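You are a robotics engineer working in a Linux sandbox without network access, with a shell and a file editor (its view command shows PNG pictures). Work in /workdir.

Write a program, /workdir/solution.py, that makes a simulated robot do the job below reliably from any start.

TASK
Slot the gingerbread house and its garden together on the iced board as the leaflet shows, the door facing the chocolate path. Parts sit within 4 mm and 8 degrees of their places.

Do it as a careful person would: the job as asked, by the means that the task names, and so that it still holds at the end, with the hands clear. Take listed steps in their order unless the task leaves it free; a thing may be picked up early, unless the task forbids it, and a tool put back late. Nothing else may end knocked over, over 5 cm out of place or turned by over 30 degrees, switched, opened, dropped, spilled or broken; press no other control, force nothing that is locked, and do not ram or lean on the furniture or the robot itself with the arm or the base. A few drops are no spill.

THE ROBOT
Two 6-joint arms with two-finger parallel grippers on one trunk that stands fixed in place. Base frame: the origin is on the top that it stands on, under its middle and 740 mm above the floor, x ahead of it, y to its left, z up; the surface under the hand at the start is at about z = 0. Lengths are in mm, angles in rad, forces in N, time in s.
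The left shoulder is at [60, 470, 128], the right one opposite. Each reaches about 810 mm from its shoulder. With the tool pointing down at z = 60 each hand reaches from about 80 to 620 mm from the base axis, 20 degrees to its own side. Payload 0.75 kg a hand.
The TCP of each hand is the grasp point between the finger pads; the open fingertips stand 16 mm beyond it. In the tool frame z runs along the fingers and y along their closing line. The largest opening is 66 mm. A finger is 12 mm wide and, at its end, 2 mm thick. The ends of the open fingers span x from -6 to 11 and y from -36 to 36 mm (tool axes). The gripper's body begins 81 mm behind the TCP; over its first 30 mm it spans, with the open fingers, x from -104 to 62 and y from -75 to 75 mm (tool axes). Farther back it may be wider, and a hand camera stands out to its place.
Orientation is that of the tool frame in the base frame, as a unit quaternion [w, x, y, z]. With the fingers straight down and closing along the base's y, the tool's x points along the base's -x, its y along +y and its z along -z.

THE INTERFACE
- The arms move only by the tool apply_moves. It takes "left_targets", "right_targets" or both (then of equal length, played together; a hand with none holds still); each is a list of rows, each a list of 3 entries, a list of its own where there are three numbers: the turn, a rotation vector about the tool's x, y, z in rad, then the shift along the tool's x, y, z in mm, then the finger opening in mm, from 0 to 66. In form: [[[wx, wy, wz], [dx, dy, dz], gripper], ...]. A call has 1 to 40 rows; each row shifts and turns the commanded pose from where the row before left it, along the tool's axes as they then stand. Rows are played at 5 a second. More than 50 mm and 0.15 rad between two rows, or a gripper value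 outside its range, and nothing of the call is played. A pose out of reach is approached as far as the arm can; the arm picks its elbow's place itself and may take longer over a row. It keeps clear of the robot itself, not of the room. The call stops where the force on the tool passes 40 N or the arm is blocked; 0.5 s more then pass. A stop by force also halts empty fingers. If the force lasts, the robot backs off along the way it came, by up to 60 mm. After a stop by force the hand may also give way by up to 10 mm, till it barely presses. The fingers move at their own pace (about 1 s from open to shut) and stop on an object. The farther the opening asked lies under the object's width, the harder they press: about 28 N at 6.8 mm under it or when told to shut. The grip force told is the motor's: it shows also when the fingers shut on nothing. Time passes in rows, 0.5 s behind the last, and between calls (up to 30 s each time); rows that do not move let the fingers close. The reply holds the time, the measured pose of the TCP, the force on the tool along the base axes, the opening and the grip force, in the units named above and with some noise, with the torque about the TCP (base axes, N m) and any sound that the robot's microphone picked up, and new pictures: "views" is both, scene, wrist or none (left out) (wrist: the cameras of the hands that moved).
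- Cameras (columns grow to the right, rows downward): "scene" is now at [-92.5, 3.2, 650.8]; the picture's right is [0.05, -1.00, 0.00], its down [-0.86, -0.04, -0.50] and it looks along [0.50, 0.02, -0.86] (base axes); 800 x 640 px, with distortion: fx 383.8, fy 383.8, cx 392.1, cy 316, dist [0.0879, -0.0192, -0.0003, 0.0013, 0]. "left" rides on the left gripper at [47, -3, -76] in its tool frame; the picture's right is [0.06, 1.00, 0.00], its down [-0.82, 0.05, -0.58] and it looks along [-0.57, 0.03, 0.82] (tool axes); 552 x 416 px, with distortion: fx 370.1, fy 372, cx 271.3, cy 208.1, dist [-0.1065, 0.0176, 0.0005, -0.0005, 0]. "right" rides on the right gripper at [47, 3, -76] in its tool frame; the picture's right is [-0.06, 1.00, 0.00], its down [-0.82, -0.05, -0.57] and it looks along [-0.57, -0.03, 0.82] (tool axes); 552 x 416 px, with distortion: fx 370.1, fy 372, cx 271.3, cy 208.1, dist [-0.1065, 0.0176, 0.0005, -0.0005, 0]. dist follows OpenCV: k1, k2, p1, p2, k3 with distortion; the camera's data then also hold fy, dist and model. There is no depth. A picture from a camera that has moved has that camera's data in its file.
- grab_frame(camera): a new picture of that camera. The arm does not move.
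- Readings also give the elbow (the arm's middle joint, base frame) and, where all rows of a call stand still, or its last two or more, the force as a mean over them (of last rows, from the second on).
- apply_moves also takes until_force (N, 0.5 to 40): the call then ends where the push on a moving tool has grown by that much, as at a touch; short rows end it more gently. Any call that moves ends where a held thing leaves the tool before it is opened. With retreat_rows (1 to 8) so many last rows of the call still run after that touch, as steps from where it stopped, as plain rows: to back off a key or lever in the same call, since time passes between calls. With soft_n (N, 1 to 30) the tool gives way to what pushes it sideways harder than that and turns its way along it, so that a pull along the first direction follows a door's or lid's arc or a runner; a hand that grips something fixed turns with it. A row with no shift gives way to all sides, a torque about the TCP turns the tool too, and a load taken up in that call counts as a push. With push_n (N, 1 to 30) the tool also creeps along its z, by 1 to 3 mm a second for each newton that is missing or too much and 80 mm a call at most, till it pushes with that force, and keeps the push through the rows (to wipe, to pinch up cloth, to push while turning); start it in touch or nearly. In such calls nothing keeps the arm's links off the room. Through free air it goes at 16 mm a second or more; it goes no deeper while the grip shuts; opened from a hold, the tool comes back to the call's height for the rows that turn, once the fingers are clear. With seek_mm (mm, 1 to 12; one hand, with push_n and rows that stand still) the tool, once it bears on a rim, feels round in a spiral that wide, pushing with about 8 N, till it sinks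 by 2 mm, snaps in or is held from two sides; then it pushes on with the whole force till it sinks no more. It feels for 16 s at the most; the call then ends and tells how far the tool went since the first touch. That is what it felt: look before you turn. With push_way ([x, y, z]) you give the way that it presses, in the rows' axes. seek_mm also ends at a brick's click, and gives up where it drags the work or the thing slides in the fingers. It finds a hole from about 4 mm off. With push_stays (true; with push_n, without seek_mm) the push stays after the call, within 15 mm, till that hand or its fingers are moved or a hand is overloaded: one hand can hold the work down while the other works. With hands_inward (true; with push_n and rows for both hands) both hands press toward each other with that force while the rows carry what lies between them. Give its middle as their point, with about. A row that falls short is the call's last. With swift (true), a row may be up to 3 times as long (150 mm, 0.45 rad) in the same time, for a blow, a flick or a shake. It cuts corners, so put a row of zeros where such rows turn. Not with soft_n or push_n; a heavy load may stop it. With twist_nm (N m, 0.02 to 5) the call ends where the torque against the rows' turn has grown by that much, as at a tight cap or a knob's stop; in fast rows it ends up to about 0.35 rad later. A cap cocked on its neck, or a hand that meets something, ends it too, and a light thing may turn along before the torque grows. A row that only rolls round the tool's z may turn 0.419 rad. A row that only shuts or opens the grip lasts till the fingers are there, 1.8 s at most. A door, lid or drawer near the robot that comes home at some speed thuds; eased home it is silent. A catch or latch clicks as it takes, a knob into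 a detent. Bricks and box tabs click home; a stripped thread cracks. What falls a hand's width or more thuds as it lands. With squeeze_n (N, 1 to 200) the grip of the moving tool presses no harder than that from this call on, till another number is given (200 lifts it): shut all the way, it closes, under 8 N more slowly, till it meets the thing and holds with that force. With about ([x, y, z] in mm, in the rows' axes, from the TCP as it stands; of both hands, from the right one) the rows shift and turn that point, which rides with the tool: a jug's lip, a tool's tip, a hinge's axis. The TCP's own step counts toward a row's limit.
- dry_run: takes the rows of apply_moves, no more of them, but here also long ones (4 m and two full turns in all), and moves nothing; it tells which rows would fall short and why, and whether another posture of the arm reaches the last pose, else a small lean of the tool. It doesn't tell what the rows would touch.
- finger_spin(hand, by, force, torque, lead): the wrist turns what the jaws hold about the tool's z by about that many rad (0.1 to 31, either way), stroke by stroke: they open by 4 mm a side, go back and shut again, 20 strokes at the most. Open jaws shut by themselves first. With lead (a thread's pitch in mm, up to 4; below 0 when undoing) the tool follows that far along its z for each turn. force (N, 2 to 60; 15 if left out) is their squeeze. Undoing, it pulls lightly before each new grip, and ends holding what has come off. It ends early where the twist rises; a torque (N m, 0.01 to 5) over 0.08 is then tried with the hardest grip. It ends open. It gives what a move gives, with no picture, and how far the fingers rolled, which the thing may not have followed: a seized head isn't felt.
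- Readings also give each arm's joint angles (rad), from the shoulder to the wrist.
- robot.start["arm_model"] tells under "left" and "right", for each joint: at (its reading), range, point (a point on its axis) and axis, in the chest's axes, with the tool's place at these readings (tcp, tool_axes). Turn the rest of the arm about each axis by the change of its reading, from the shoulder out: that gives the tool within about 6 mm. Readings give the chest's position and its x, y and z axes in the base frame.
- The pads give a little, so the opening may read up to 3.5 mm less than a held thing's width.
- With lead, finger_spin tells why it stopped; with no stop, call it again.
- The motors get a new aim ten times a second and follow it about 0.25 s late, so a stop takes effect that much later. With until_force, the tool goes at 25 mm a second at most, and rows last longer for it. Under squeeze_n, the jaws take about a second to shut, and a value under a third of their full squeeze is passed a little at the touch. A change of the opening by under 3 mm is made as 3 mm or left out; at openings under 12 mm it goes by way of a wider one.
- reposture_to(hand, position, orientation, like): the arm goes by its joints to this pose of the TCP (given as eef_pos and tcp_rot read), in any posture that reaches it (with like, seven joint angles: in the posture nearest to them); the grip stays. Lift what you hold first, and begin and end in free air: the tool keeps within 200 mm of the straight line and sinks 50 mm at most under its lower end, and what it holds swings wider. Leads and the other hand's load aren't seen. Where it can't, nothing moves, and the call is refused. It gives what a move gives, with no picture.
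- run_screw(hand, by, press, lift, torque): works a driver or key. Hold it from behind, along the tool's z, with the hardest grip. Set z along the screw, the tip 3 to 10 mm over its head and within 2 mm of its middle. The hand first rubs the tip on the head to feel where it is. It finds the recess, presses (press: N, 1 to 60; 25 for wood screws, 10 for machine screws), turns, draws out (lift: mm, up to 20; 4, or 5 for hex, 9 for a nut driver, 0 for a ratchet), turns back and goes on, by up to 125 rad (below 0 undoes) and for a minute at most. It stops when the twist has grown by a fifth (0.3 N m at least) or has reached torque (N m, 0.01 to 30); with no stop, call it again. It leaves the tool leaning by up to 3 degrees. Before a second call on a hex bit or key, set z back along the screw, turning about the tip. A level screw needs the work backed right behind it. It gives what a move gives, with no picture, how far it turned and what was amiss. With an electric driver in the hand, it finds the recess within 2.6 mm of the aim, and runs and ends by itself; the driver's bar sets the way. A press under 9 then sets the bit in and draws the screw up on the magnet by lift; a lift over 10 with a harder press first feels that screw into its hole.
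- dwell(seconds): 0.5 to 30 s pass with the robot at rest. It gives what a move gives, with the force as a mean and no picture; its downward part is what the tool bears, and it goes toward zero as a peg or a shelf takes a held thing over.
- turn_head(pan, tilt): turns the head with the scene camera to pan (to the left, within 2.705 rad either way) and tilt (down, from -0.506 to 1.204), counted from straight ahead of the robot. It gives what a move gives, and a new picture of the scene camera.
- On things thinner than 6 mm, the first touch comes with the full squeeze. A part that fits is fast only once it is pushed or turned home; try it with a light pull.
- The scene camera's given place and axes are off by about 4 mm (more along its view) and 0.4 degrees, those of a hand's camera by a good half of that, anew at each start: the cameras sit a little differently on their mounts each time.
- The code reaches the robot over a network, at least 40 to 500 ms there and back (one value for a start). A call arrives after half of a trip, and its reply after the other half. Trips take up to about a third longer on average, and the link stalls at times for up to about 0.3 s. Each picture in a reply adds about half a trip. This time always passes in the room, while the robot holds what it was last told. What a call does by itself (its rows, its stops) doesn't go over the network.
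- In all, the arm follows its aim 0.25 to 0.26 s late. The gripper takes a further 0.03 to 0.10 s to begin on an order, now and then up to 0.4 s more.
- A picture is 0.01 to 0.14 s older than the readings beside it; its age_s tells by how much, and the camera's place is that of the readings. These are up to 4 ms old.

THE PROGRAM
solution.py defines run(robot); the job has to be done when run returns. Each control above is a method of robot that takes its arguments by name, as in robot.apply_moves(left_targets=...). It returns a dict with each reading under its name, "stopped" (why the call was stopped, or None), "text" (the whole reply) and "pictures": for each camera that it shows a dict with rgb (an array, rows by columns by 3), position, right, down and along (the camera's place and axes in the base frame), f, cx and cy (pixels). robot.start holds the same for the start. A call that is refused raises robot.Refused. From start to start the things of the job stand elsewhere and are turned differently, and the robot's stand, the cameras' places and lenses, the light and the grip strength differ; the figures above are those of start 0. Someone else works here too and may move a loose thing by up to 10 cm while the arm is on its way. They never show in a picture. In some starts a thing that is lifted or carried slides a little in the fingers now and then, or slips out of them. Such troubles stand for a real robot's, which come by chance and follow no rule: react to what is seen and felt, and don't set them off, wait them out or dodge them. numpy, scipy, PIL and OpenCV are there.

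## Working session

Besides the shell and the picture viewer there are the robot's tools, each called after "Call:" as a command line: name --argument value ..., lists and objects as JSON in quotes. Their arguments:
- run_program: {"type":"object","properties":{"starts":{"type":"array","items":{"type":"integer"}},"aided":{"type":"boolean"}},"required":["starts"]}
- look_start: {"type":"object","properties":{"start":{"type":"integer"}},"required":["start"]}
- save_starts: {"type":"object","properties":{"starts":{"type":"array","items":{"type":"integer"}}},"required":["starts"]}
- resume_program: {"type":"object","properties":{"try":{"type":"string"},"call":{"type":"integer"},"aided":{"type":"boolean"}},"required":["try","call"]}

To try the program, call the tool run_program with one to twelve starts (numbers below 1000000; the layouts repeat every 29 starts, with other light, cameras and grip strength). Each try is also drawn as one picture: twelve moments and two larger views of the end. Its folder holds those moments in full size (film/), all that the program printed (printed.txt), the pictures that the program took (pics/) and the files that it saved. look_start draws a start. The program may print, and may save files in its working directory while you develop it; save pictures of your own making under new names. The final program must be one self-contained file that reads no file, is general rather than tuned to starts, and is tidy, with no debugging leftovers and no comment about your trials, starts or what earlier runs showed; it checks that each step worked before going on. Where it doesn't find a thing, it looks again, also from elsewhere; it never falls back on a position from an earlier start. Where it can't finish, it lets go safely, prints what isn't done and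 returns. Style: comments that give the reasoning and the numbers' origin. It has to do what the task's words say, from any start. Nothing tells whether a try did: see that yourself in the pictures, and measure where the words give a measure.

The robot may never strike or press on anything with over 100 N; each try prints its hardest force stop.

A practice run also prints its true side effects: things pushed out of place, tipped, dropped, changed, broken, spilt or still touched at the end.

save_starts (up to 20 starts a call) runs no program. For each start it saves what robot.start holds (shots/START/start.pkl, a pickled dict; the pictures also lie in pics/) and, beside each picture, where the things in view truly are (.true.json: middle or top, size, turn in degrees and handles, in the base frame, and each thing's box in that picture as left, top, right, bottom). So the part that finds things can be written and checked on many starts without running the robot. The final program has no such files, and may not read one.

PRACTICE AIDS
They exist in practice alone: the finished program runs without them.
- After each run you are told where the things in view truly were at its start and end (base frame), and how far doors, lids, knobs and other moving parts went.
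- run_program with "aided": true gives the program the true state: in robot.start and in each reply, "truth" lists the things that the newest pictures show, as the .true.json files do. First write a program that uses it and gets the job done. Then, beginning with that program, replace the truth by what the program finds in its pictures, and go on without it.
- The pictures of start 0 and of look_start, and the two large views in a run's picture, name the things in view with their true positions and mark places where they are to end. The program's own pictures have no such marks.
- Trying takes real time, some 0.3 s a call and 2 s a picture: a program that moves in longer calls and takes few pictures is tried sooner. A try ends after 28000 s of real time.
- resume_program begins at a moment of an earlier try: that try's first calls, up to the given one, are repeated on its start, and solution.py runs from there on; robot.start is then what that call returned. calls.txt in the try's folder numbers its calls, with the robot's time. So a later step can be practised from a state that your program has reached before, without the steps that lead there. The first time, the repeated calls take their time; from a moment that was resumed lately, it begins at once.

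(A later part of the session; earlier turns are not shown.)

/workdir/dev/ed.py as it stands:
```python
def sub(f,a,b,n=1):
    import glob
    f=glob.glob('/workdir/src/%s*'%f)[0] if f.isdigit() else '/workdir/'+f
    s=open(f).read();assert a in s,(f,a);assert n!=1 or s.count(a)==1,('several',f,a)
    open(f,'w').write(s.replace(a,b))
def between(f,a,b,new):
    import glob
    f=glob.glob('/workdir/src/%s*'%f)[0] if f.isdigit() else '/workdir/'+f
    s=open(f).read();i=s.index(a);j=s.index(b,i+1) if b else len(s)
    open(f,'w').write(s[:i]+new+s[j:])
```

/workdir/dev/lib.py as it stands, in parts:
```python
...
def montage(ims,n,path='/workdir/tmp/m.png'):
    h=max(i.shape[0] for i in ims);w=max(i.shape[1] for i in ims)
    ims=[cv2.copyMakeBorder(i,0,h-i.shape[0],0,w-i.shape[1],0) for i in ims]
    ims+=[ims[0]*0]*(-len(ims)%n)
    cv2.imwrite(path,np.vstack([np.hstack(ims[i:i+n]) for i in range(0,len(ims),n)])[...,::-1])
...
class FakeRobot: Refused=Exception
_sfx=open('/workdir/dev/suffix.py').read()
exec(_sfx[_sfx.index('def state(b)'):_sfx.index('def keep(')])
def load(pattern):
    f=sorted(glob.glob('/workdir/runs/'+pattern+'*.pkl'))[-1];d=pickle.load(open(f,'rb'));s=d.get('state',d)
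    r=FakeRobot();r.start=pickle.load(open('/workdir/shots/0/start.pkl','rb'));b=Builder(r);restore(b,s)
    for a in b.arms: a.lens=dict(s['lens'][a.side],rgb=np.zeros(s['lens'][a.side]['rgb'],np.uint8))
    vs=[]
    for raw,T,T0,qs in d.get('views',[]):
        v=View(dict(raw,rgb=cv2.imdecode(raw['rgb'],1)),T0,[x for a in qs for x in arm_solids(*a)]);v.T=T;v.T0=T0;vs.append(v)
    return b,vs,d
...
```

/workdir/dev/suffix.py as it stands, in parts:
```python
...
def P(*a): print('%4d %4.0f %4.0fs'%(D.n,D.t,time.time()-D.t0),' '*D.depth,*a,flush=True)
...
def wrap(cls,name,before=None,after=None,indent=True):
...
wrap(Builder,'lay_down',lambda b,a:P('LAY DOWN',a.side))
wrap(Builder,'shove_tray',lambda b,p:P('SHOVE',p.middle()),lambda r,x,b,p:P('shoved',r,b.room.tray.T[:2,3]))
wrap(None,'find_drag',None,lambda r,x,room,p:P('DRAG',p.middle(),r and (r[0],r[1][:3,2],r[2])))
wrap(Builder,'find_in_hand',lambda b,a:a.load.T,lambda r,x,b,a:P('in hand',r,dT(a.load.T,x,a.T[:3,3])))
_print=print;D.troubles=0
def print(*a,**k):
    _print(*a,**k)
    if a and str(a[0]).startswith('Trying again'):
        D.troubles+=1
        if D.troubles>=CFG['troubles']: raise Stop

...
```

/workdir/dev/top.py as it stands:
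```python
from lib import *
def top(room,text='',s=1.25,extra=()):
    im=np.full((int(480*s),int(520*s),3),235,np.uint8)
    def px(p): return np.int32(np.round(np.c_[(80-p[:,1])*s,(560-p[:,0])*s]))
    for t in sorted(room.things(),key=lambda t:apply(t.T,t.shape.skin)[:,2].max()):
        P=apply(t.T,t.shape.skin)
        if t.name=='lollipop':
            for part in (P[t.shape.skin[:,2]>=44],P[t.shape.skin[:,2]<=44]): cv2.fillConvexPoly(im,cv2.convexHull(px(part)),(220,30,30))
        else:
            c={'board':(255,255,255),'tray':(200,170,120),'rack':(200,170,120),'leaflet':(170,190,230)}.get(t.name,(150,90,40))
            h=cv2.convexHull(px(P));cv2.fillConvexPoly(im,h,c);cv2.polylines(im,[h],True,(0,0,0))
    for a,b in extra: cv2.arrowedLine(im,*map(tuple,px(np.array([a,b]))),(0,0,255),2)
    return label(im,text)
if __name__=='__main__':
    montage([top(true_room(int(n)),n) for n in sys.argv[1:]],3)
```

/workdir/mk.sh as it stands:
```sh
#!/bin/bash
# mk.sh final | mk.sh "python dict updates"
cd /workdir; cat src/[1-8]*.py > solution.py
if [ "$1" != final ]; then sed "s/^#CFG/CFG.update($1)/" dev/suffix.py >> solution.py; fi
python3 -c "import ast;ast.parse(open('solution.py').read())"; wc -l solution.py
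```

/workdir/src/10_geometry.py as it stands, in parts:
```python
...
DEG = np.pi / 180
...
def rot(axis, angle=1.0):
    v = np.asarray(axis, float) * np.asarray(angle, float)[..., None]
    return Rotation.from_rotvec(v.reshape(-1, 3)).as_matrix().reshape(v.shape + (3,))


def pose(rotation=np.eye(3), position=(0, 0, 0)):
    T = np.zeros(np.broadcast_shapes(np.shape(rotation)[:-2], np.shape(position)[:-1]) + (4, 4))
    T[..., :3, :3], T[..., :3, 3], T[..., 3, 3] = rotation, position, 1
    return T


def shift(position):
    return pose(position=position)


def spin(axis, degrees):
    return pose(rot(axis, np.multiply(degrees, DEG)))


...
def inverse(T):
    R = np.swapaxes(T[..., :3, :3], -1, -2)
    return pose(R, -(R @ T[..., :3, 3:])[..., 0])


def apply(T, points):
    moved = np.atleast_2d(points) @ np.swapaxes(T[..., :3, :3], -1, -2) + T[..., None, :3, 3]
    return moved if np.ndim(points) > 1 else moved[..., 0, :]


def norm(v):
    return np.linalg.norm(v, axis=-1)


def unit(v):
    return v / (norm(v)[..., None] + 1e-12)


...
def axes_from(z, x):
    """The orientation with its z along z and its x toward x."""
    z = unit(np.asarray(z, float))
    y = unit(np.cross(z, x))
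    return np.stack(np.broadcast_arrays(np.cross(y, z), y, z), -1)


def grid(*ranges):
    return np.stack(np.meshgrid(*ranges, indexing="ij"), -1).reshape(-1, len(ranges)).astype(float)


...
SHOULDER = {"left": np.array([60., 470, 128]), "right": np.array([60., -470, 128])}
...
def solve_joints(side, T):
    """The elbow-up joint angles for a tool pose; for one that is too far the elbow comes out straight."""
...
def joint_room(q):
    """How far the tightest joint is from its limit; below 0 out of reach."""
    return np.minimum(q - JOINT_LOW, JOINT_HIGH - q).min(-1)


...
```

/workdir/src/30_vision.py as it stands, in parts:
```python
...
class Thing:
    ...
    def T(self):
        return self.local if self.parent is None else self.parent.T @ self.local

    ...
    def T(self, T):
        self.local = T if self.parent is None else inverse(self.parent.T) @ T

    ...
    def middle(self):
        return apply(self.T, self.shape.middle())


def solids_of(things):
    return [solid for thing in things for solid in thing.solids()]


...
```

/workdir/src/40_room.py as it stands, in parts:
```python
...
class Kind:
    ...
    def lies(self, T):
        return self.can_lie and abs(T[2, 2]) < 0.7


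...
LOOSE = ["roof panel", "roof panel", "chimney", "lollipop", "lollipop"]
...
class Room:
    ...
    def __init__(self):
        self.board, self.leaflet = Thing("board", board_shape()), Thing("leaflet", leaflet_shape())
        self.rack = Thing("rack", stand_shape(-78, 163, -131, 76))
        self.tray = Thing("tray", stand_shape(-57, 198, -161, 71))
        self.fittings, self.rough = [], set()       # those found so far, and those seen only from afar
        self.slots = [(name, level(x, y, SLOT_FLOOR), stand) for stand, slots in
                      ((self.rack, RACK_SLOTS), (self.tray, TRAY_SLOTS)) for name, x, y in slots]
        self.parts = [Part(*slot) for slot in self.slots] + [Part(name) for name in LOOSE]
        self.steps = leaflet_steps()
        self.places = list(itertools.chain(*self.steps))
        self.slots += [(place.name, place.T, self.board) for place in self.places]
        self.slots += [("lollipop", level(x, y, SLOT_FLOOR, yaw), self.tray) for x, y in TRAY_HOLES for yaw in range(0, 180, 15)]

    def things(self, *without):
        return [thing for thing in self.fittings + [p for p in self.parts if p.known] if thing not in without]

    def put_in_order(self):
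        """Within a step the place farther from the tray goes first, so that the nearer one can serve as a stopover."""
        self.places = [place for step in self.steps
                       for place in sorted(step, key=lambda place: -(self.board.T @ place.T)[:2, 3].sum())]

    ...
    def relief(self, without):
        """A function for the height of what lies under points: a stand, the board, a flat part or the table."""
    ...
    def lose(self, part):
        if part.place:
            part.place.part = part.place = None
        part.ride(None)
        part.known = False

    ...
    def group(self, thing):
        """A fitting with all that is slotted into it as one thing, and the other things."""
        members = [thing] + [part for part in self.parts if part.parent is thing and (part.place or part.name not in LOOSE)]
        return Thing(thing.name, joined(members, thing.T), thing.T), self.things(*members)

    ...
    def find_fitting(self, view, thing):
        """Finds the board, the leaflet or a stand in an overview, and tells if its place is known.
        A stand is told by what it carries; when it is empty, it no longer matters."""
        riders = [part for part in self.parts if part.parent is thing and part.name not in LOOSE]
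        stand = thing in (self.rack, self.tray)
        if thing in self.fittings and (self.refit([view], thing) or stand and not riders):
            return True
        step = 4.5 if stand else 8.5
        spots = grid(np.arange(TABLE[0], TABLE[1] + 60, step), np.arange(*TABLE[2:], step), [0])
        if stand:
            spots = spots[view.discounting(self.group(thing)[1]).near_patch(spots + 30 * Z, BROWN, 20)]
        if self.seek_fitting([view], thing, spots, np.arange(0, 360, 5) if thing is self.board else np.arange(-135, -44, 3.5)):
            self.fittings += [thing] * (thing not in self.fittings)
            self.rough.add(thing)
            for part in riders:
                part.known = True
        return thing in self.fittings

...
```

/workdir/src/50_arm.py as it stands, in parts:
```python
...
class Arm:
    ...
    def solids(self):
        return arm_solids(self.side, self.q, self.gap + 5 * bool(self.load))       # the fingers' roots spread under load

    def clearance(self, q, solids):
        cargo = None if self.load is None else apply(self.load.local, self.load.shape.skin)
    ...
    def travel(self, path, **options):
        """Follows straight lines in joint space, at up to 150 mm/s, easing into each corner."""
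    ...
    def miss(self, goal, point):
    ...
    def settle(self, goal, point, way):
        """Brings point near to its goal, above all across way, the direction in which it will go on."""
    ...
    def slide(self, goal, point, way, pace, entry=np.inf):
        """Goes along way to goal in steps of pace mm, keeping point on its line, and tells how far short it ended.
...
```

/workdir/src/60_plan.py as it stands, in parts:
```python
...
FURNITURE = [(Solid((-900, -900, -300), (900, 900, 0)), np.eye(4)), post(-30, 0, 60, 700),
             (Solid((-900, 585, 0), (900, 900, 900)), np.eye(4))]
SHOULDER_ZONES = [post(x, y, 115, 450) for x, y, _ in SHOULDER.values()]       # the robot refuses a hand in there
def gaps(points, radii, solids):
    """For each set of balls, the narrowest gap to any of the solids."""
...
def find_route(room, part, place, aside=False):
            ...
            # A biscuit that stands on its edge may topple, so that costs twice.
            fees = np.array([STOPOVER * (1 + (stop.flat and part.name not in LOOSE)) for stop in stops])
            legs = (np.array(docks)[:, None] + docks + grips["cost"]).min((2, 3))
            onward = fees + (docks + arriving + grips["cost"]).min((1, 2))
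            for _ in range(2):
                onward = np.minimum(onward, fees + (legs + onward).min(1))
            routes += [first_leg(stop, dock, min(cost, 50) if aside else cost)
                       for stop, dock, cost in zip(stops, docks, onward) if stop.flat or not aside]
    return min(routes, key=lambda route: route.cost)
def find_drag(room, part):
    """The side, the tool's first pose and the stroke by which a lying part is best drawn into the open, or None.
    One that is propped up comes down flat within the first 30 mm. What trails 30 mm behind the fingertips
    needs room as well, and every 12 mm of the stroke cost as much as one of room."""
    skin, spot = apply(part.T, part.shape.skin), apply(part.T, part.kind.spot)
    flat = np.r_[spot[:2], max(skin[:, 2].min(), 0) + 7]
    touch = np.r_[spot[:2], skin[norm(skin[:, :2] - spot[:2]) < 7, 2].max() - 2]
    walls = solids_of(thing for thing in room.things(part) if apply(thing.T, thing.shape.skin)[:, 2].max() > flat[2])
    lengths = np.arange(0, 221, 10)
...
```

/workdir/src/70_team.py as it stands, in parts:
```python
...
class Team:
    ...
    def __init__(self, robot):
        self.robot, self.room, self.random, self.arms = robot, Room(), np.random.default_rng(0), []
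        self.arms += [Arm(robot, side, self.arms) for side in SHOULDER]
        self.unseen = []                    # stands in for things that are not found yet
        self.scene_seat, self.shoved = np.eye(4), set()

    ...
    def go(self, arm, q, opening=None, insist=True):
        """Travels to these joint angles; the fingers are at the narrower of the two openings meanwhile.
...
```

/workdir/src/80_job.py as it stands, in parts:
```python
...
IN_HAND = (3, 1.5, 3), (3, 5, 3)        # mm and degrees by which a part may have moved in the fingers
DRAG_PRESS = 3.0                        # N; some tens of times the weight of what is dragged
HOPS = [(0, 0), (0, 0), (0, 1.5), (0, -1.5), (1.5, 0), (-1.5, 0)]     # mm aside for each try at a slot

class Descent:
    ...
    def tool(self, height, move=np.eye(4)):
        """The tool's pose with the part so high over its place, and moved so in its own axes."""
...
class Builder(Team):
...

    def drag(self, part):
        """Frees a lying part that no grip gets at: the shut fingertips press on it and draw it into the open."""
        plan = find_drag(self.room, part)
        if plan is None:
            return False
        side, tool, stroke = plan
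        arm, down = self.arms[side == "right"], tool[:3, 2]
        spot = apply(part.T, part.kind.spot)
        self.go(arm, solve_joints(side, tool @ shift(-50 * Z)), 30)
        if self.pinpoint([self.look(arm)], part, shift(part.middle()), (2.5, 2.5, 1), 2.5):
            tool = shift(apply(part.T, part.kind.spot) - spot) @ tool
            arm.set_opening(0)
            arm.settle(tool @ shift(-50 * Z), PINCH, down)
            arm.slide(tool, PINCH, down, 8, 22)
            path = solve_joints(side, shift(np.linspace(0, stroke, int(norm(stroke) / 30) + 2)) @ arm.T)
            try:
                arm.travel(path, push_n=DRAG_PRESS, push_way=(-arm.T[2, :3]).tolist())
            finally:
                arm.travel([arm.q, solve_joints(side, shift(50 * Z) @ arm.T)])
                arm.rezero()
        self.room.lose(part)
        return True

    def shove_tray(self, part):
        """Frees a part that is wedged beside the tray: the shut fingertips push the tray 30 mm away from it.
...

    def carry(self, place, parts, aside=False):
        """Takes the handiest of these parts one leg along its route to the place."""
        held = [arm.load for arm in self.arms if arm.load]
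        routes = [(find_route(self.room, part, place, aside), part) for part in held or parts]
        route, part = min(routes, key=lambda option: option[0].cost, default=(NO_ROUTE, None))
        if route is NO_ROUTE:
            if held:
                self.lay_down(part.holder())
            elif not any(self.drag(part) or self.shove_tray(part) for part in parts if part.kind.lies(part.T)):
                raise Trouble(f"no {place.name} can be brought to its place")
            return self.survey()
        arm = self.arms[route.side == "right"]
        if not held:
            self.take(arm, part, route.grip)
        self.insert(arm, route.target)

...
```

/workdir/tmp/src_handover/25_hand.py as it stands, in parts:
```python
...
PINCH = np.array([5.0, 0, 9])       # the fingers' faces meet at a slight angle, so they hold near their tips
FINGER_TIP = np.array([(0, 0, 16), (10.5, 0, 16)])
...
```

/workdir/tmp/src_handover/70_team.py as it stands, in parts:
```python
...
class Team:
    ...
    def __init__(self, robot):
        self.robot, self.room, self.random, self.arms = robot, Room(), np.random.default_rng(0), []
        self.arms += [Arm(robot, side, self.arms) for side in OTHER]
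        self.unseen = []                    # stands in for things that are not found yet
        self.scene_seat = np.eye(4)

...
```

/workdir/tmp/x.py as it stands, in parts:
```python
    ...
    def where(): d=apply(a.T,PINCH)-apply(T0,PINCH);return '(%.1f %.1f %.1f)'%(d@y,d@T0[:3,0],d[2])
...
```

```bash
cd /workdir && cat > tmp/e.py <<'E'
from ed import *
between('60','def find_drag',None,'''

# --------------------------------------------------------------------------- making room
# A part that lies hemmed in is freed by a level stroke of the shut fingertips.

Stroke = collections.namedtuple("Stroke", "merit side tool move")       # tool is the pose in which it begins
NO_STROKE = Stroke(-np.inf, None, None, None)


def best_stroke(room, tips, move, *pushed):
    """The roomiest way of making this move from one of these places of the fingertips; the first place is the best."""
    index, roll, azimuth, lean = grid(range(len(tips)), np.arange(0, 360, 90), np.arange(0, 360, 45), [0, 12, 24]).T
    along = pose(axes_from(Z, move), tips[index.astype(int)])
    tools = along @ spin(Z, azimuth) @ spin(Y, 180 - lean) @ spin(Z, azimuth + roll) @ shift(-FINGER_TIP.mean(0))
    course = shift(np.linspace(0, move, int(norm(move) / 25) + 2))[:, None] @ tools
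    course = np.concatenate([course[:1] @ shift(-60 * Z), course, course[-1:] @ shift(-60 * Z)])
    strokes = [NO_STROKE]
    for side in SHOULDER:
        q = solve_joints(side, course)
        good = np.flatnonzero((joint_room(q) > 0.08).all(0) & (np.ptp(q, axis=0) < 1.2).all(1))
        if len(good):
            gap = np.min([clearance(side, q[step, good], 0, solids_of(room.things(*pushed * (step > 1))))
                          for step in range(len(q))], 0)
            merit = np.where(gap > 0, 4 * np.minimum(gap, 4) - lean[good] / 6 - index[good], -np.inf)
            strokes.append(Stroke(merit.max(), side, tools[good[merit.argmax()]], move))
    return max(strokes, key=lambda stroke: stroke.merit)


def find_shove(room, part):
    """The Stroke that pushes the tray some 30 mm away from a part beside it. That is done
    only once along each of its sides, so it stays within the 50 mm that the task allows."""
    tray, box = room.tray, room.tray.shape.solids[0][0]
    beside = (apply(inverse(tray.T), part.middle()) - box.middle)[:2]
    axis = np.argmax(np.abs(beside) - box.half[:2])
    way, along = -np.sign(beside[axis]) * tray.T[:3, axis], tray.T[:3, 1 - axis]
    if not -10 < abs(beside[axis]) - box.half[axis] < 40 or any(abs(way @ done) > 0.7 for done in room.shoves):
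        return NO_STROKE
    # The tips go 7 mm below the tray's top, 8 mm from its edge; the nearer its middle, the less it turns.
    edge = apply(tray.T, box.middle) - (box.half[axis] + 8) * way + 2 * Z
    return best_stroke(room, edge + np.outer(sorted(range(-75, 76, 15), key=abs), along), 36 * way, tray, *room.riders(tray))


def find_sweep(room, part):
    """The Stroke that sweeps a lying part into the open, with the tips 4 mm over its ground. What trails
    30 mm behind its middle needs room as well, and every 12 mm of the way cost as much as one of room."""
    skin, spot = apply(part.T, part.shape.skin), apply(part.T, part.kind.spot)
    spot[2] = room.relief(part)(spot) + 4
    walls = solids_of(thing for thing in room.things(part) if apply(thing.T, thing.shape.skin)[:, 2].max() > spot[2])
    ways, lengths = rot(Z, np.arange(0, 360, 3) * DEG) @ X, np.arange(0, 221, 10)
    free = gaps((spot + ways[:, None] * lengths[:, None]).reshape(-1, 1, 3), 0, walls + FURNITURE[1:] + SHOULDER_ZONES)
    free = free.reshape(len(ways), -1)
    passable = np.logical_and.accumulate(free > np.minimum(free[0, 0] - 1.5 + lengths / 4, 14), 1)
    merit = np.where(passable & (lengths >= 30), free + np.roll(free, 3, 1) - lengths / 12, -np.inf)
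    strokes = [NO_STROKE]
    for row in np.arange(0, 120, 10) + merit.max(1).reshape(-1, 10).argmax(1):      # the best of every 30 degrees
        if np.isfinite(merit[row].max()):
            way, aside = ways[row], np.cross(Z, ways[row])
            behind = 14 - ((skin - spot) @ way)[np.abs((skin - spot) @ aside) < 14].min()
            tips = spot - behind * way + np.outer([0, -3, 3], aside)
            stroke = best_stroke(room, tips, (behind - 15 + lengths[merit[row].argmax()]) * way, part)
            strokes.append(stroke._replace(merit=stroke.merit + merit[row].max()))
    return max(strokes, key=lambda stroke: stroke.merit)

''')
sub('60','''    return min(routes, key=lambda route: route.cost)


# ---''','''    return min(routes, key=lambda route: route.cost)


# ---')''' [:-2])
between('80','    def drag(self, part):','    def carry(self','''    def dislodge(self, part):
        """Makes room round a lying part that no grip gets at, and tells if there was a way to try that."""
        room = self.room
        shove = find_shove(room, part)
        stroke = find_sweep(room, part) if shove is NO_STROKE else shove
        if stroke is NO_STROKE:
            return False
        arm, down, way = self.arms[stroke.side == "right"], stroke.tool[:3, 2], unit(stroke.move)
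        self.go(arm, solve_joints(arm.side, stroke.tool @ shift(-60 * Z)), 0)
        arm.settle(stroke.tool @ shift(-60 * Z), PINCH, down)
        try:
            arrived = arm.slide(stroke.tool, PINCH, down, 8, 22) < 4
            if arrived and stroke is shove:
                # The tray takes more force than small steps build up, so this is one move.
                start = arm.T
                room.shoves.append(way)
                arm.travel(solve_joints(arm.side, shift(np.linspace(0, stroke.move, 5)) @ start))
                room.tray.T = shift((-arm.miss(start, PINCH) @ way - 4) * way) @ room.tray.T
            elif arrived:
                arm.slide(shift(stroke.move) @ stroke.tool, PINCH, way, 10)
        finally:
            arm.slide(shift(-4 * way) @ arm.T, PINCH, -way, 4)
            arm.slide(arm.T @ shift(-60 * Z), PINCH, -down, 10)
            room.lose(part)
        return True

''')
sub('80','self.drag(part) or self.shove_tray(part) for','self.dislodge(part) for')
sub('80','DRAG_PRESS = 3.0                        # N; some tens of times the weight of what is dragged\n','')
sub('70','self.scene_seat, self.shoved = np.eye(4), set()','self.scene_seat = np.eye(4)')
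sub('40','''        self.slots = [(name''','''        self.shoves = []                            # the ways in which the tray has been pushed
        self.slots = [(name''')
sub('40','''    def put_in_order''','''    def riders(self, stand):
        return [part for part in self.parts if part.parent is stand]

    def put_in_order''')
sub('40','[part for part in self.parts if part.parent is thing and (part.place or part.name not in LOOSE)]','[part for part in self.riders(thing) if part.place or part.name not in LOOSE]')
sub('40','[part for part in self.parts if part.parent is thing and part.name not in LOOSE]','[part for part in self.riders(thing) if part.name not in LOOSE]')
between('dev/suffix.py',"wrap(Builder,'shove_tray'","wrap(Builder,'find_in_hand'","""for _n in 'find_shove','find_sweep': wrap(None,_n,lambda *a:time.time(),lambda r,x,room,p,_n=_n:P('DRAG',_n,p.middle(),r.side and (r.side,'%.0f'%r.merit,apply(r.tool,FINGER_TIP.mean(0)),r.tool[:3,2],r.move),'%.0fs'%(time.time()-x)))
""")
E
./py tmp/e.py; cat > tmp/g.py <<'E'
from top import *
ims=[]
for k in '073_start65/state_0066 073_start65/state_0431 073_start67/state_0061 073_start69/state_0058 073_start80/state_1077 073_start85/state_006'.split():
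    b,_,_=load(k);room=b.room;ex=[]
    for p in room.parts:
        if p.name=='lollipop' and p.kind.lies(p.T):
          for f in find_shove,find_sweep:
            t=time.time();r=f(room,p);print(k,f.__name__,apply(p.T,p.kind.spot),r.side and (r.side,'%.0f'%r.merit,apply(r.tool,FINGER_TIP.mean(0)),r.tool[:3,2],r.tool[:3,1],r.move),'%.1fs'%(time.time()-t))
            if r.side: a=apply(r.tool,FINGER_TIP.mean(0));ex.append((a,a+r.move))
    ims.append(top(room,k,1.,ex))
montage(ims,3)
E
./py tmp/g.py
```

```text
073_start65/state_0066 find_shove [ 288.65 -141.59   15.84] ('right', '-3', array([ 349.7, -134.8,   11. ]), array([-0.15,  0.15, -0.98]), array([-0.01, -0.99, -0.15]), array([  0.01, -36.  ,   0.  ])) 1.2s
073_start65/state_0066 find_sweep [ 288.65 -141.59   15.84] None 1.0s
073_start65/state_0431 find_shove [ 288.01 -144.2    14.09] ('right', '14', array([ 321.63, -164.37,   11.  ]), array([-0.01, -0.21, -0.98]), array([-0.05, -0.98,  0.21]), array([ -1.67, -35.96,   0.  ])) 1.3s
073_start65/state_0431 find_sweep [ 288.01 -144.2    14.09] ('right', '74', array([ 317.38, -144.13,    4.  ]), array([-0., -0., -1.]), array([-0.1 ,  0.99, -0.  ]), array([-193.15,  -20.3 ,    0.  ])) 2.5s
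073_start67/state_0061 find_shove [ 466.28 -267.4     2.82] ('right', '14', array([ 447.94, -263.68,   11.  ]), array([-0.21, -0.  , -0.98]), array([-0.98, -0.01,  0.21]), array([-36.  ,  -0.52,  -0.  ])) 1.1s
073_start67/state_0061 find_sweep [ 466.28 -267.4     2.82] ('right', '81', array([ 454.34, -294.07,    4.  ]), array([-0.2 , -0.05, -0.98]), array([-0.49, -0.86,  0.15]), array([32.03, 55.48,  0.  ])) 3.8s
073_start67/state_0061 find_shove [ 347.13 -123.61    3.63] ('right', '14', array([ 321.99, -130.  ,   11.  ]), array([ 0.  , -0.21, -0.98]), array([-0.01,  0.98, -0.21]), array([  0.52, -36.  ,   0.  ])) 1.0s
073_start67/state_0061 find_sweep [ 347.13 -123.61    3.63] ('right', '73', array([ 376.05, -125.12,    4.  ]), array([ 0., -0., -1.]), array([-0.05, -1.  ,  0.  ]), array([-233.64,   12.24,    0.  ])) 1.2s
073_start69/state_0058 find_shove [ 476.27 -275.25    3.42] ('right', '14', array([ 450.03, -262.89,   11.  ]), array([-0.21, -0.  , -0.98]), array([-0.98, -0.01,  0.21]), array([-36. ,  -0.5,  -0. ])) 1.0s
073_start69/state_0058 find_sweep [ 476.27 -275.25    3.42] ('right', '92', array([ 460.45, -299.62,    4.  ]), array([ 0.,  0., -1.]), array([-0.84,  0.54,  0.  ]), array([29.44, 45.33,  0.  ])) 4.2s
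073_start69/state_0058 find_shove [ 309.13 -125.01    4.76] ('right', '12', array([ 339.15, -128.92,   11.  ]), array([ 0.  , -0.21, -0.98]), array([ 0.01, -0.98,  0.21]), array([  0.5, -36. ,   0. ])) 0.9s
073_start69/state_0058 find_sweep [ 309.13 -125.01    4.76] ('right', '27', array([ 338.43, -125.08,    4.  ]), array([ 0., -0., -1.]), array([ 0.99, -0.1 ,  0.  ]), array([-43.9 ,   4.61,   0.  ])) 0.6s
073_start80/state_1077 find_shove [ 443.43 -158.32   12.12] None 0.0s
073_start80/state_1077 find_sweep [ 443.43 -158.32   12.12] ('right', '92', array([ 458.08, -132.94,   22.  ]), array([ 0., -0., -1.]), array([-0.5 , -0.87,  0.  ]), array([-32.15, -55.68,   0.  ])) 3.1s
073_start80/state_1077 find_shove [ 452.26 -209.13    9.58] None 0.0s
073_start80/state_1077 find_sweep [ 452.26 -209.13    9.58] None 1.7s
073_start85/state_006 find_shove [ 311.53 -122.53    4.31] ('right', '10', array([ 342.7 , -128.71,   11.  ]), array([-0.15, -0.15, -0.98]), array([ 0.02, -0.99,  0.15]), array([  0.41, -36.  ,   0.  ])) 1.1s
073_start85/state_006 find_sweep [ 311.53 -122.53    4.31] ('right', '76', array([ 382.  , -122.53,    4.  ]), array([ 0.15, -0.15, -0.98]), array([-0.01, -0.99,  0.15]), array([-225.47,    0.  ,    0.  ])) 3.2s
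```

View /workdir/tmp/m.png

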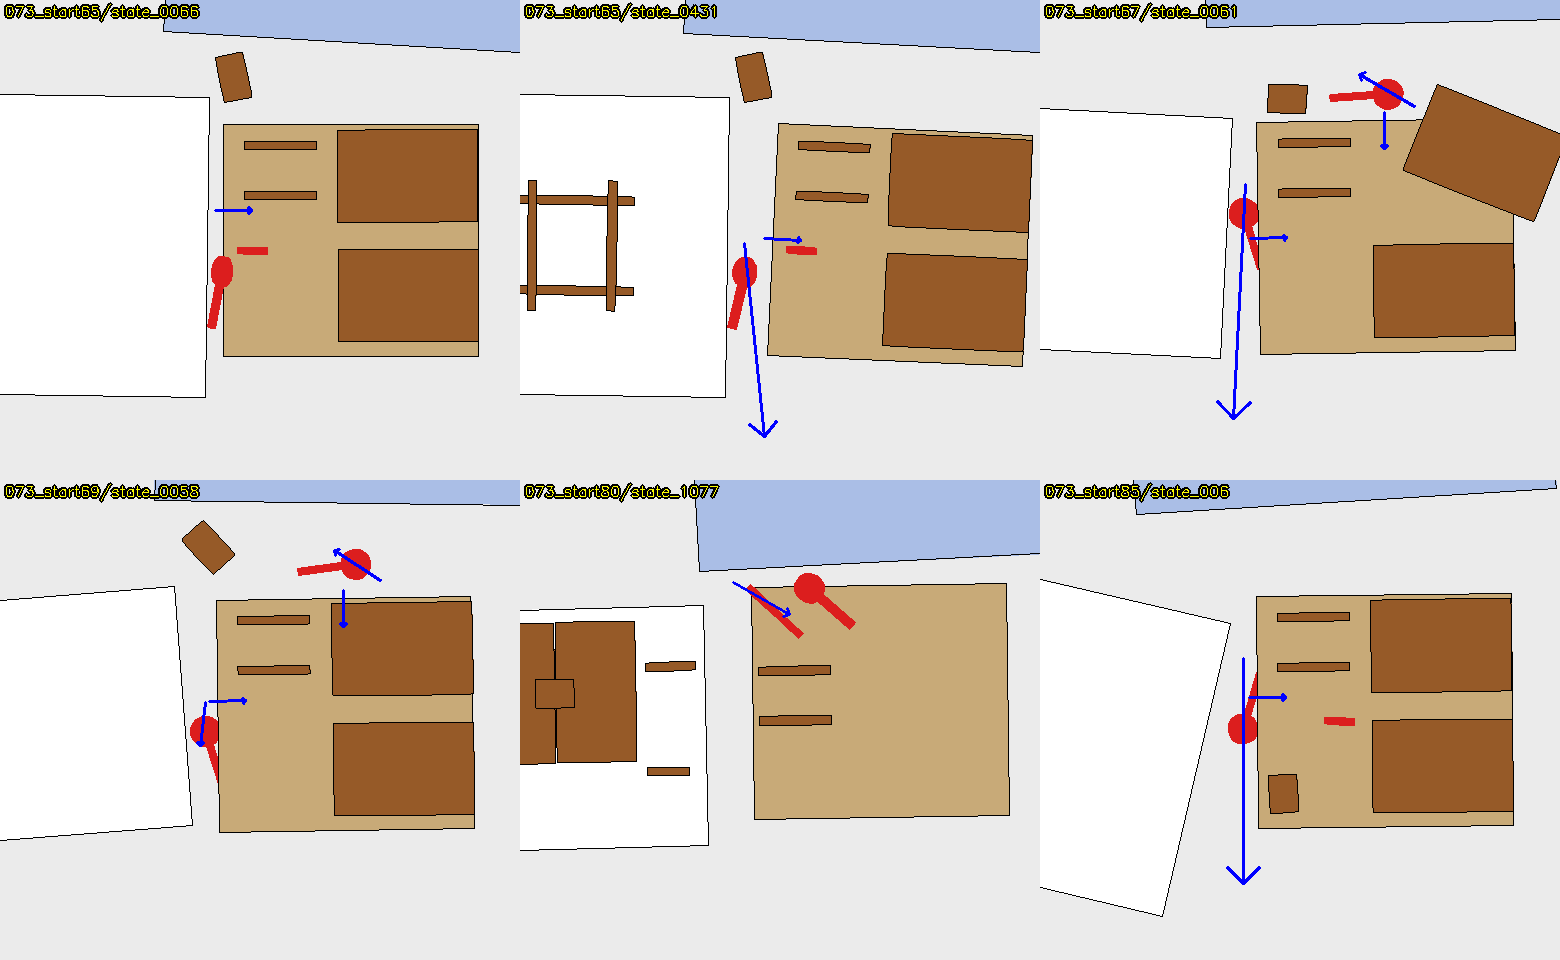

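```bash
cd /workdir && cat > tmp/e.py <<'E'
from ed import *
sub('60','merit = np.where(gap > 0, 4 * np.minimum(gap, 4) - lean','merit = np.where(gap > -1, 4 * np.minimum(gap, 4) - lean')
sub('60','''    """The roomiest way of making this move from one of these places of the fingertips; the first place is the best."""''','''    """The roomiest way of making this move from one of these places of the fingertips, the best of which come first.
    The fingers taper, so they find their way into a gap that is a millimetre too tight."""''')
E
./py tmp/e.py && ./mk.sh "verbose=1,skip='all',troubles=3"
```

```text
2497 solution.py
```

Call:
resume_program --try "073_start67" --call 61

```text
start 67: the program ran to its end; ended at 505 s after 149 calls; force stops 0; side effects: none; picture: runs/080_start67/film.png
truly, at the start (base frame, mm): iced house board middle [329.0, 41.0, 13.0], turned -94.0 degrees; gingerbread side wall middle [324.0, 395.0, 54.0], turned -83.0 degrees; door gable middle [373.0, 401.0, 67.0], turned -83.0 degrees; gingerbread roof panel middle [265.0, -325.0, 32.0], turned 0.0 degrees; biscuit tree middle [437.0, 287.0, 56.0], turned -83.0 degrees; biscuit fence middle [415.0, -197.0, 33.0], turned -90.0 degrees; lollipop middle [461.0, -252.0, 5.0], turned 3.0 degrees; gingerbread side wall middle [274.0, 389.0, 54.0], turned -83.0 degrees; window gable middle [423.0, 407.0, 67.0], turned -83.0 degrees; gingerbread roof panel middle [401.0, -369.0, 32.0], turned -23.0 degrees; biscuit tree middle [387.0, 282.0, 56.0], turned -83.0 degrees; biscuit fence middle [365.0, -197.0, 33.0], turned -90.0 degrees; lollipop middle [324.0, -131.0, 5.0], turned 106.0 degrees; gingerbread chimney middle [459.0, -171.0, 23.0], turned -94.0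 degrees; gingerbread man middle [337.0, 276.0, 54.0], turned -83.0 degrees; biscuit snowman middle [288.0, 270.0, 54.0], turned -83.0 degrees
truly, at the end (base frame, mm): iced house board middle [329.0, 41.0, 13.0], turned -94.0 degrees; door gable middle [373.0, 401.0, 67.0], turned -83.0 degrees; gingerbread roof panel middle [266.0, -343.0, 32.0], turned 1.0 degrees; biscuit tree middle [437.0, 287.0, 56.0], turned -83.0 degrees; biscuit fence middle [414.0, -213.0, 33.0], turned -89.0 degrees; lollipop middle [461.0, -252.0, 5.0], turned 3.0 degrees; gingerbread side wall middle [274.0, 389.0, 54.0], turned -83.0 degrees; window gable middle [423.0, 407.0, 67.0], turned -83.0 degrees; gingerbread roof panel middle [402.0, -385.0, 32.0], turned -22.0 degrees; biscuit tree middle [387.0, 282.0, 56.0], turned -83.0 degrees; biscuit fence middle [364.0, -214.0, 33.0], turned -89.0 degrees; lollipop middle [124.0, -59.0, 5.0], turned 119.0 degrees; gingerbread chimney middle [459.0, -171.0, 23.0], turned -94.0 degrees; biscuit snowman middle [288.0, 270.0, 54.0], turned -83.0 degrees; roof rack middle [325.0, -295.0, 9.0], turned -89.0 degrees; wall rack middle [353.0, 355.0, 9.0], turned -83.0 degrees
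```

Call:
resume_program --try "073_start69" --call 58

```text
start 69: the program ran to its end; ended at 549 s after 167 calls; force stops 0; side effects: none; picture: runs/081_start69/film.png
truly, at the start (base frame, mm): iced house board middle [320.0, 45.0, 13.0], turned -86.0 degrees; gingerbread side wall middle [299.0, 396.0, 54.0], turned -86.0 degrees; door gable middle [349.0, 399.0, 67.0], turned -86.0 degrees; gingerbread roof panel middle [265.0, -325.0, 32.0], turned 0.0 degrees; biscuit tree middle [407.0, 282.0, 56.0], turned -86.0 degrees; biscuit fence middle [415.0, -197.0, 33.0], turned -90.0 degrees; lollipop middle [284.0, -133.0, 5.0], turned 106.0 degrees; gingerbread side wall middle [249.0, 392.0, 54.0], turned -86.0 degrees; window gable middle [399.0, 402.0, 67.0], turned -86.0 degrees; gingerbread roof panel middle [385.0, -325.0, 32.0], turned 0.0 degrees; biscuit tree middle [357.0, 279.0, 56.0], turned -86.0 degrees; biscuit fence middle [365.0, -197.0, 33.0], turned -90.0 degrees; lollipop middle [467.0, -259.0, 5.0], turned 6.0 degrees; gingerbread chimney middle [489.0, -132.0, 19.0], turned -138.0 degrees; gingerbread man middle [307.0, 276.0, 54.0], turned -86.0 degrees; biscuit snowman middle [257.0, 273.0, 54.0], turned -86.0 degrees
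truly, at the end (base frame, mm): iced house board middle [320.0, 45.0, 13.0], turned -86.0 degrees; gingerbread side wall middle [299.0, 396.0, 54.0], turned -86.0 degrees; door gable middle [349.0, 399.0, 67.0], turned -86.0 degrees; gingerbread roof panel middle [265.0, -342.0, 32.0], turned 0.0 degrees; biscuit tree middle [407.0, 282.0, 56.0], turned -86.0 degrees; biscuit fence middle [414.0, -214.0, 33.0], turned -90.0 degrees; lollipop middle [284.0, -135.0, 5.0], turned 100.0 degrees; gingerbread side wall middle [249.0, 392.0, 54.0], turned -86.0 degrees; window gable middle [399.0, 402.0, 67.0], turned -86.0 degrees; gingerbread roof panel middle [384.0, -342.0, 32.0], turned 0.0 degrees; biscuit tree middle [357.0, 279.0, 56.0], turned -86.0 degrees; gingerbread chimney middle [489.0, -132.0, 19.0], turned -138.0 degrees; gingerbread man middle [307.0, 276.0, 54.0], turned -86.0 degrees; biscuit snowman middle [257.0, 273.0, 54.0], turned -86.0 degrees; roof rack middle [325.0, -295.0, 9.0], turned -90.0 degrees; wall rack middle [327.0, 354.0, 9.0], turned -86.0 degrees
```

Call:
resume_program --try "073_start65" --call 66

```text
start 65: the program ran to its end; ended at 570 s after 146 calls; force stops 0; side effects: none; picture: runs/082_start65/film.png
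truly, at the start (base frame, mm): iced house board middle [315.0, -4.0, 13.0], turned -1.0 degrees; gingerbread side wall middle [313.0, 364.0, 54.0], turned -98.0 degrees; door gable middle [363.0, 357.0, 67.0], turned -98.0 degrees; gingerbread roof panel middle [265.0, -325.0, 32.0], turned 0.0 degrees; biscuit tree middle [397.0, 231.0, 56.0], turned -98.0 degrees; biscuit fence middle [415.0, -197.0, 33.0], turned -90.0 degrees; lollipop middle [310.0, -169.0, 45.0], turned -90.0 degrees; gingerbread side wall middle [264.0, 370.0, 54.0], turned -98.0 degrees; window gable middle [412.0, 350.0, 67.0], turned -98.0 degrees; gingerbread roof panel middle [385.0, -325.0, 32.0], turned 0.0 degrees; biscuit tree middle [347.0, 238.0, 56.0], turned -98.0 degrees; biscuit fence middle [365.0, -197.0, 33.0], turned -90.0 degrees; lollipop middle [268.0, -135.0, 11.0], turned -119.0 degrees; gingerbread chimney middle [483.0, -150.0, 19.0], turned 9.0 degrees; gingerbread man middle [298.0, 245.0, 54.0], turned -98.0 degrees; biscuit snowman middle [248.0, 251.0, 54.0], turned -98.0 degrees
truly, at the end (base frame, mm): iced house board middle [266.0, 46.0, 13.0], turned -1.0 degrees; gingerbread side wall middle [313.0, 364.0, 54.0], turned -98.0 degrees; door gable middle [363.0, 357.0, 67.0], turned -98.0 degrees; gingerbread roof panel middle [261.0, -348.0, 32.0], turned -2.0 degrees; biscuit tree middle [397.0, 231.0, 56.0], turned -98.0 degrees; biscuit fence middle [414.0, -227.0, 33.0], turned -92.0 degrees; lollipop middle [311.0, -195.0, 45.0], turned -92.0 degrees; gingerbread side wall middle [264.0, 370.0, 54.0], turned -98.0 degrees; window gable middle [412.0, 350.0, 67.0], turned -98.0 degrees; gingerbread roof panel middle [380.0, -352.0, 32.0], turned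 -2.0 degrees; biscuit tree middle [347.0, 238.0, 56.0], turned -98.0 degrees; biscuit fence middle [364.0, -225.0, 33.0], turned -92.0 degrees; lollipop middle [110.0, -178.0, 5.0], turned -2.0 degrees; gingerbread chimney middle [483.0, -150.0, 19.0], turned 9.0 degrees; gingerbread man middle [298.0, 245.0, 54.0], turned -98.0 degrees; biscuit snowman middle [248.0, 251.0, 54.0], turned -98.0 degrees
```

```bash
cd /workdir; for r in 080_start67 081_start69 082_start65; do grep -v '^$' runs/$r/printed.txt | grep -v -E "fitting (b|l|r)|overview|measured|settle|pin " | cut -c1-210 | head -44; done
```

```text
restored /workdir/runs/073_start67/state_0061.pkl
  62  268    6s  route lollipop None inf   4s
  62  268    7s  DRAG find_shove [ 326.5 -129.7    3.4] ('right', '14', array([ 322., -130.,   11.]), array([ 0. , -0.2, -1. ]), array([  0.5, -36. ,   0. ])) 1s
  80  297   17s  slide right 61 in 13, short 0.2, aside 0.5 f [1.5, 2.6, 0.0]
  83  302   20s  slide right 4 in 2, short -0.6, aside 0.5 f [-4.8, -8.1, 0.3]
  93  311   23s  slide right 60 in 10, short -0.5, aside 0.6 f [0.0, -0.5, -5.6]
  93  311   23s  LOSE lollipop
  95  316   26s  fitting tray True [ 369.  -211.9] -88.3 0.68/433
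  95  316   26s  identify at [ 338.3 -121.4   15. ]
  99  325   29s   open right from 0.0/0 to 65.9/0
 102  331   34s   find lollipop 0.88 [ 326.9 -127.4    2. ]  2s
 103  334   50s  route lollipop right 12.5 [ 0.  4. 33.] w6 z[-0. -1.  0.] b18 ('via', True, array([ 93.4, -78.3,   3.3])) 15s
 103  334   50s  TAKE right lollipop [ 0.  4. 33.] w6 z[-0. -1.  0.] b18
 121  377   63s   slide right 49 in 12, short 1.6, aside 0.3 f [-2.5, -5.8, 14.8]
 170  451   89s   GRASP right w6.5 in 49: from 6.5 to 5.7/8
 177  458   92s   slide right 28 in 7, short -0.4, aside 0.2 f [6.6, 7.7, -3.1]
 177  458   92s  INSERT right lollipop [ 134.1 -229.6    3.3]
 194  484  107s   slide right 15 in 8, short 0.6, aside 0.3 f [1.3, 7.6, 0.9]
 200  494  114s   open right from 5.7/9 to 23.7/0
 207  501  116s   slide right 24 in 7, short -0.1, aside 0.8 f [0.0, -0.4, -6.1]
END wall None; END wall None; END door gable None; END window gable None; END roof panel None; END roof panel None; END chimney None; END tree None; END tree None; END man None; END snowman None; END lollipop N
 210  504  119s  finished
restored /workdir/runs/073_start69/state_0058.pkl
  59  235    7s  route lollipop None inf   4s
  59  235    8s  DRAG find_shove [ 288.6 -131.3    6.2] ('right', '12', array([ 339.2, -128.9,   11. ]), array([ 0. , -0.2, -1. ]), array([  0.5, -36. ,   0. ])) 1s
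  81  276   24s  slide right 60 in 13, short -0.0, aside 0.5 f [-0.6, 1.7, 4.5]
  84  281   27s  slide right 4 in 2, short 0.1, aside 0.3 f [-7.9, -8.3, -0.8]
  95  292   31s  slide right 60 in 11, short -1.3, aside 0.8 f [-6.6, -9.5, -1.7]
  95  292   31s  LOSE lollipop
  97  300   35s  fitting tray True [ 371.9 -212.6] -89.3 0.64/427
  97  300   35s  identify at [ 302.  -123.3   15. ]
 101  310   39s   open right from 0.8/0 to 66.0/0
 104  316   44s   find lollipop 0.73 [ 289.1 -134.5    9.8]  2s
 105  319   61s  route lollipop right 11.9 [ 0.  4. 33.] w6 z[-0. -1.  0.] b18 ('via', True, array([  93.4, -108.2,    3.3])) 15s
 105  319   61s  TAKE right lollipop [ 0.  4. 33.] w6 z[-0. -1.  0.] b18
 120  358   72s   slide right 37 in 8, short -0.0, aside 0.1 f [1.2, 2.8, 4.4]
 145  396   87s   GRASP right w6.5 in 25: from 7.8 to 0.0/0
 148  401   89s   open right from 0.0/0 to 16.0/0
 156  410   92s   slide right 42 in 8, short -1.7, aside 0.7 f [3.9, 6.0, -3.2]
Trying again: the fingers missed the lollipop.
 156  410   92s  RECOVER
 158  415   95s   fitting tray True [ 371.9 -212.6] -89.3 0.64/427
 159  417   97s   fitting tray True [ 371.9 -212.6] -89.3 0.65/427
 159  417  111s  route lollipop right 12.0 [ 0.  5. 33.] w6 z[-0.  -1.   0.3] b18 ('via', True, array([  93.4, -108.2,    3.3])) 14s
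 159  417  111s  TAKE right lollipop [ 0.  5. 33.] w6 z[-0.  -1.   0.3] b18
 171  452  123s   slide right 38 in 8, short -0.3, aside 0.3 f [-4.4, -7.6, 1.3]
 180  466  128s   GRASP right w6.5 in 9: from 7.8 to 0.0/0
 183  471  130s   open right from 0.0/0 to 16.0/0
 191  479  133s   slide right 42 in 8, short -0.6, aside 0.6 f [0.5, -2.3, -6.6]
Trying again: the fingers missed the lollipop.
 191  479  133s  RECOVER
 193  488  137s   fitting tray True [ 371.9 -212.6] -89.3 0.65/427
 194  490  138s   fitting tray True [ 371.9 -212.6] -89.3 0.64/427
 194  490  154s  route lollipop right 12.0 [ 0.  5. 33.] w6 z[-0.  -1.   0.3] b18 ('via', True, array([  93.4, -108.2,    3.3])) 16s
 194  490  154s  TAKE right lollipop [ 0.  5. 33.] w6 z[-0.  -1.   0.3] b18
 205  521  163s   slide right 36 in 7, short -0.5, aside 0.9 f [-0.2, -1.6, 2.9]
 214  535  167s   GRASP right w6.5 in 9: from 7.8 to 0.0/0
 217  540  169s   open right from 0.0/0 to 16.0/0
 224  548  171s   slide right 36 in 7, short -0.3, aside 0.4 f [-0.5, -0.4, -6.6]
Trying again: the fingers missed the lollipop.
END wall None; END wall None; END door gable None; END window gable None; END roof panel None; END roof panel None; END chimney None; END tree None; END tree None; END man None; END snowman None; END lollipop N
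 225  549  172s  finished
restored /workdir/runs/073_start65/state_0066.pkl
  67  281   93s  route lollipop None inf   15s
  67  281   94s  DRAG find_shove [ 268.  -137.7   11.3] ('right', '-3', array([ 349.7, -134.8,   11. ]), array([-0.1,  0.1, -1. ]), array([  0., -36.,   0.])) 1s
  84  323  106s  slide right 60 in 12, short -0.3, aside 1.3 f [1.0, -0.3, 3.3]
  87  328  109s  slide right 4 in 2, short 0.1, aside 0.5 f [-7.1, -5.8, -0.3]
  96  338  112s  slide right 60 in 9, short -0.6, aside 0.3 f [-4.3, -3.8, -3.2]
  96  338  112s  LOSE lollipop
  98  346  116s  fitting tray True [ 364.8 -229. ] -91.2 0.69/426
  98  346  116s  identify at [ 280.5 -145.    15. ]
 102  355  118s   open right from 0.0/18 to 66.1/0
 105  360  122s   find lollipop 0.83 [ 267.7 -143.2    5.7]  2s
 106  363  138s  route lollipop right 14.0 [-1.  4. 33.] w6 z[ 0.3 -1.   0. ] b24 ('via', True, array([ 143.2, -211.6,    3.3])) 14s
 106  363  138s  TAKE right lollipop [-1.  4. 33.] w6 z[ 0.3 -1.   0. ] b24
 124  402  149s   slide right 42 in 11, short 1.3, aside 0.6 f [-0.8, -4.8, 19.7]
 149  442  161s   GRASP right w6.5 in 25: from 8.3 to 5.9/9
 156  449  164s   slide right 28 in 7, short 0.4, aside 0.2 f [1.9, 1.2, -6.4]
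 156  449  164s  INSERT right lollipop [-168.1 -207.3    3.3]
Trying again: the board is not where it was.
 162  468  175s  RECOVER
 165  479  184s   fitting tray True [ 364.8 -229. ] -91.2 0.86/102
 170  499  196s   in hand False [0.4 0.7 0.7] [ 0.1 -0.1  0.1]
 170  499  196s   LAY DOWN right
 199  536  213s    slide right 115 in 27, short -0.2, aside 0.3 f [1.3, 0.5, 5.2]
 199  536  213s    LOSE lollipop
 202  540  215s    open right from 5.9/9 to 65.5/0
 205  548  219s   fitting tray True [ 364.8 -229. ] -91.2 0.69/426
 205  548  219s   identify at [ 102.1 -156.1   15. ]
 209  559  225s    find lollipop 0.60 [ 108.4 -180.9    6.3]  2s
 211  566  230s    find lollipop 0.66 [ 108.4 -180.6    5.6]  2s
END wall None; END wall None; END door gable None; END window gable None; END roof panel None; END roof panel None; END chimney None; END tree None; END tree None; END man None; END snowman None; END lollipop N
 212  570  232s  finished
```

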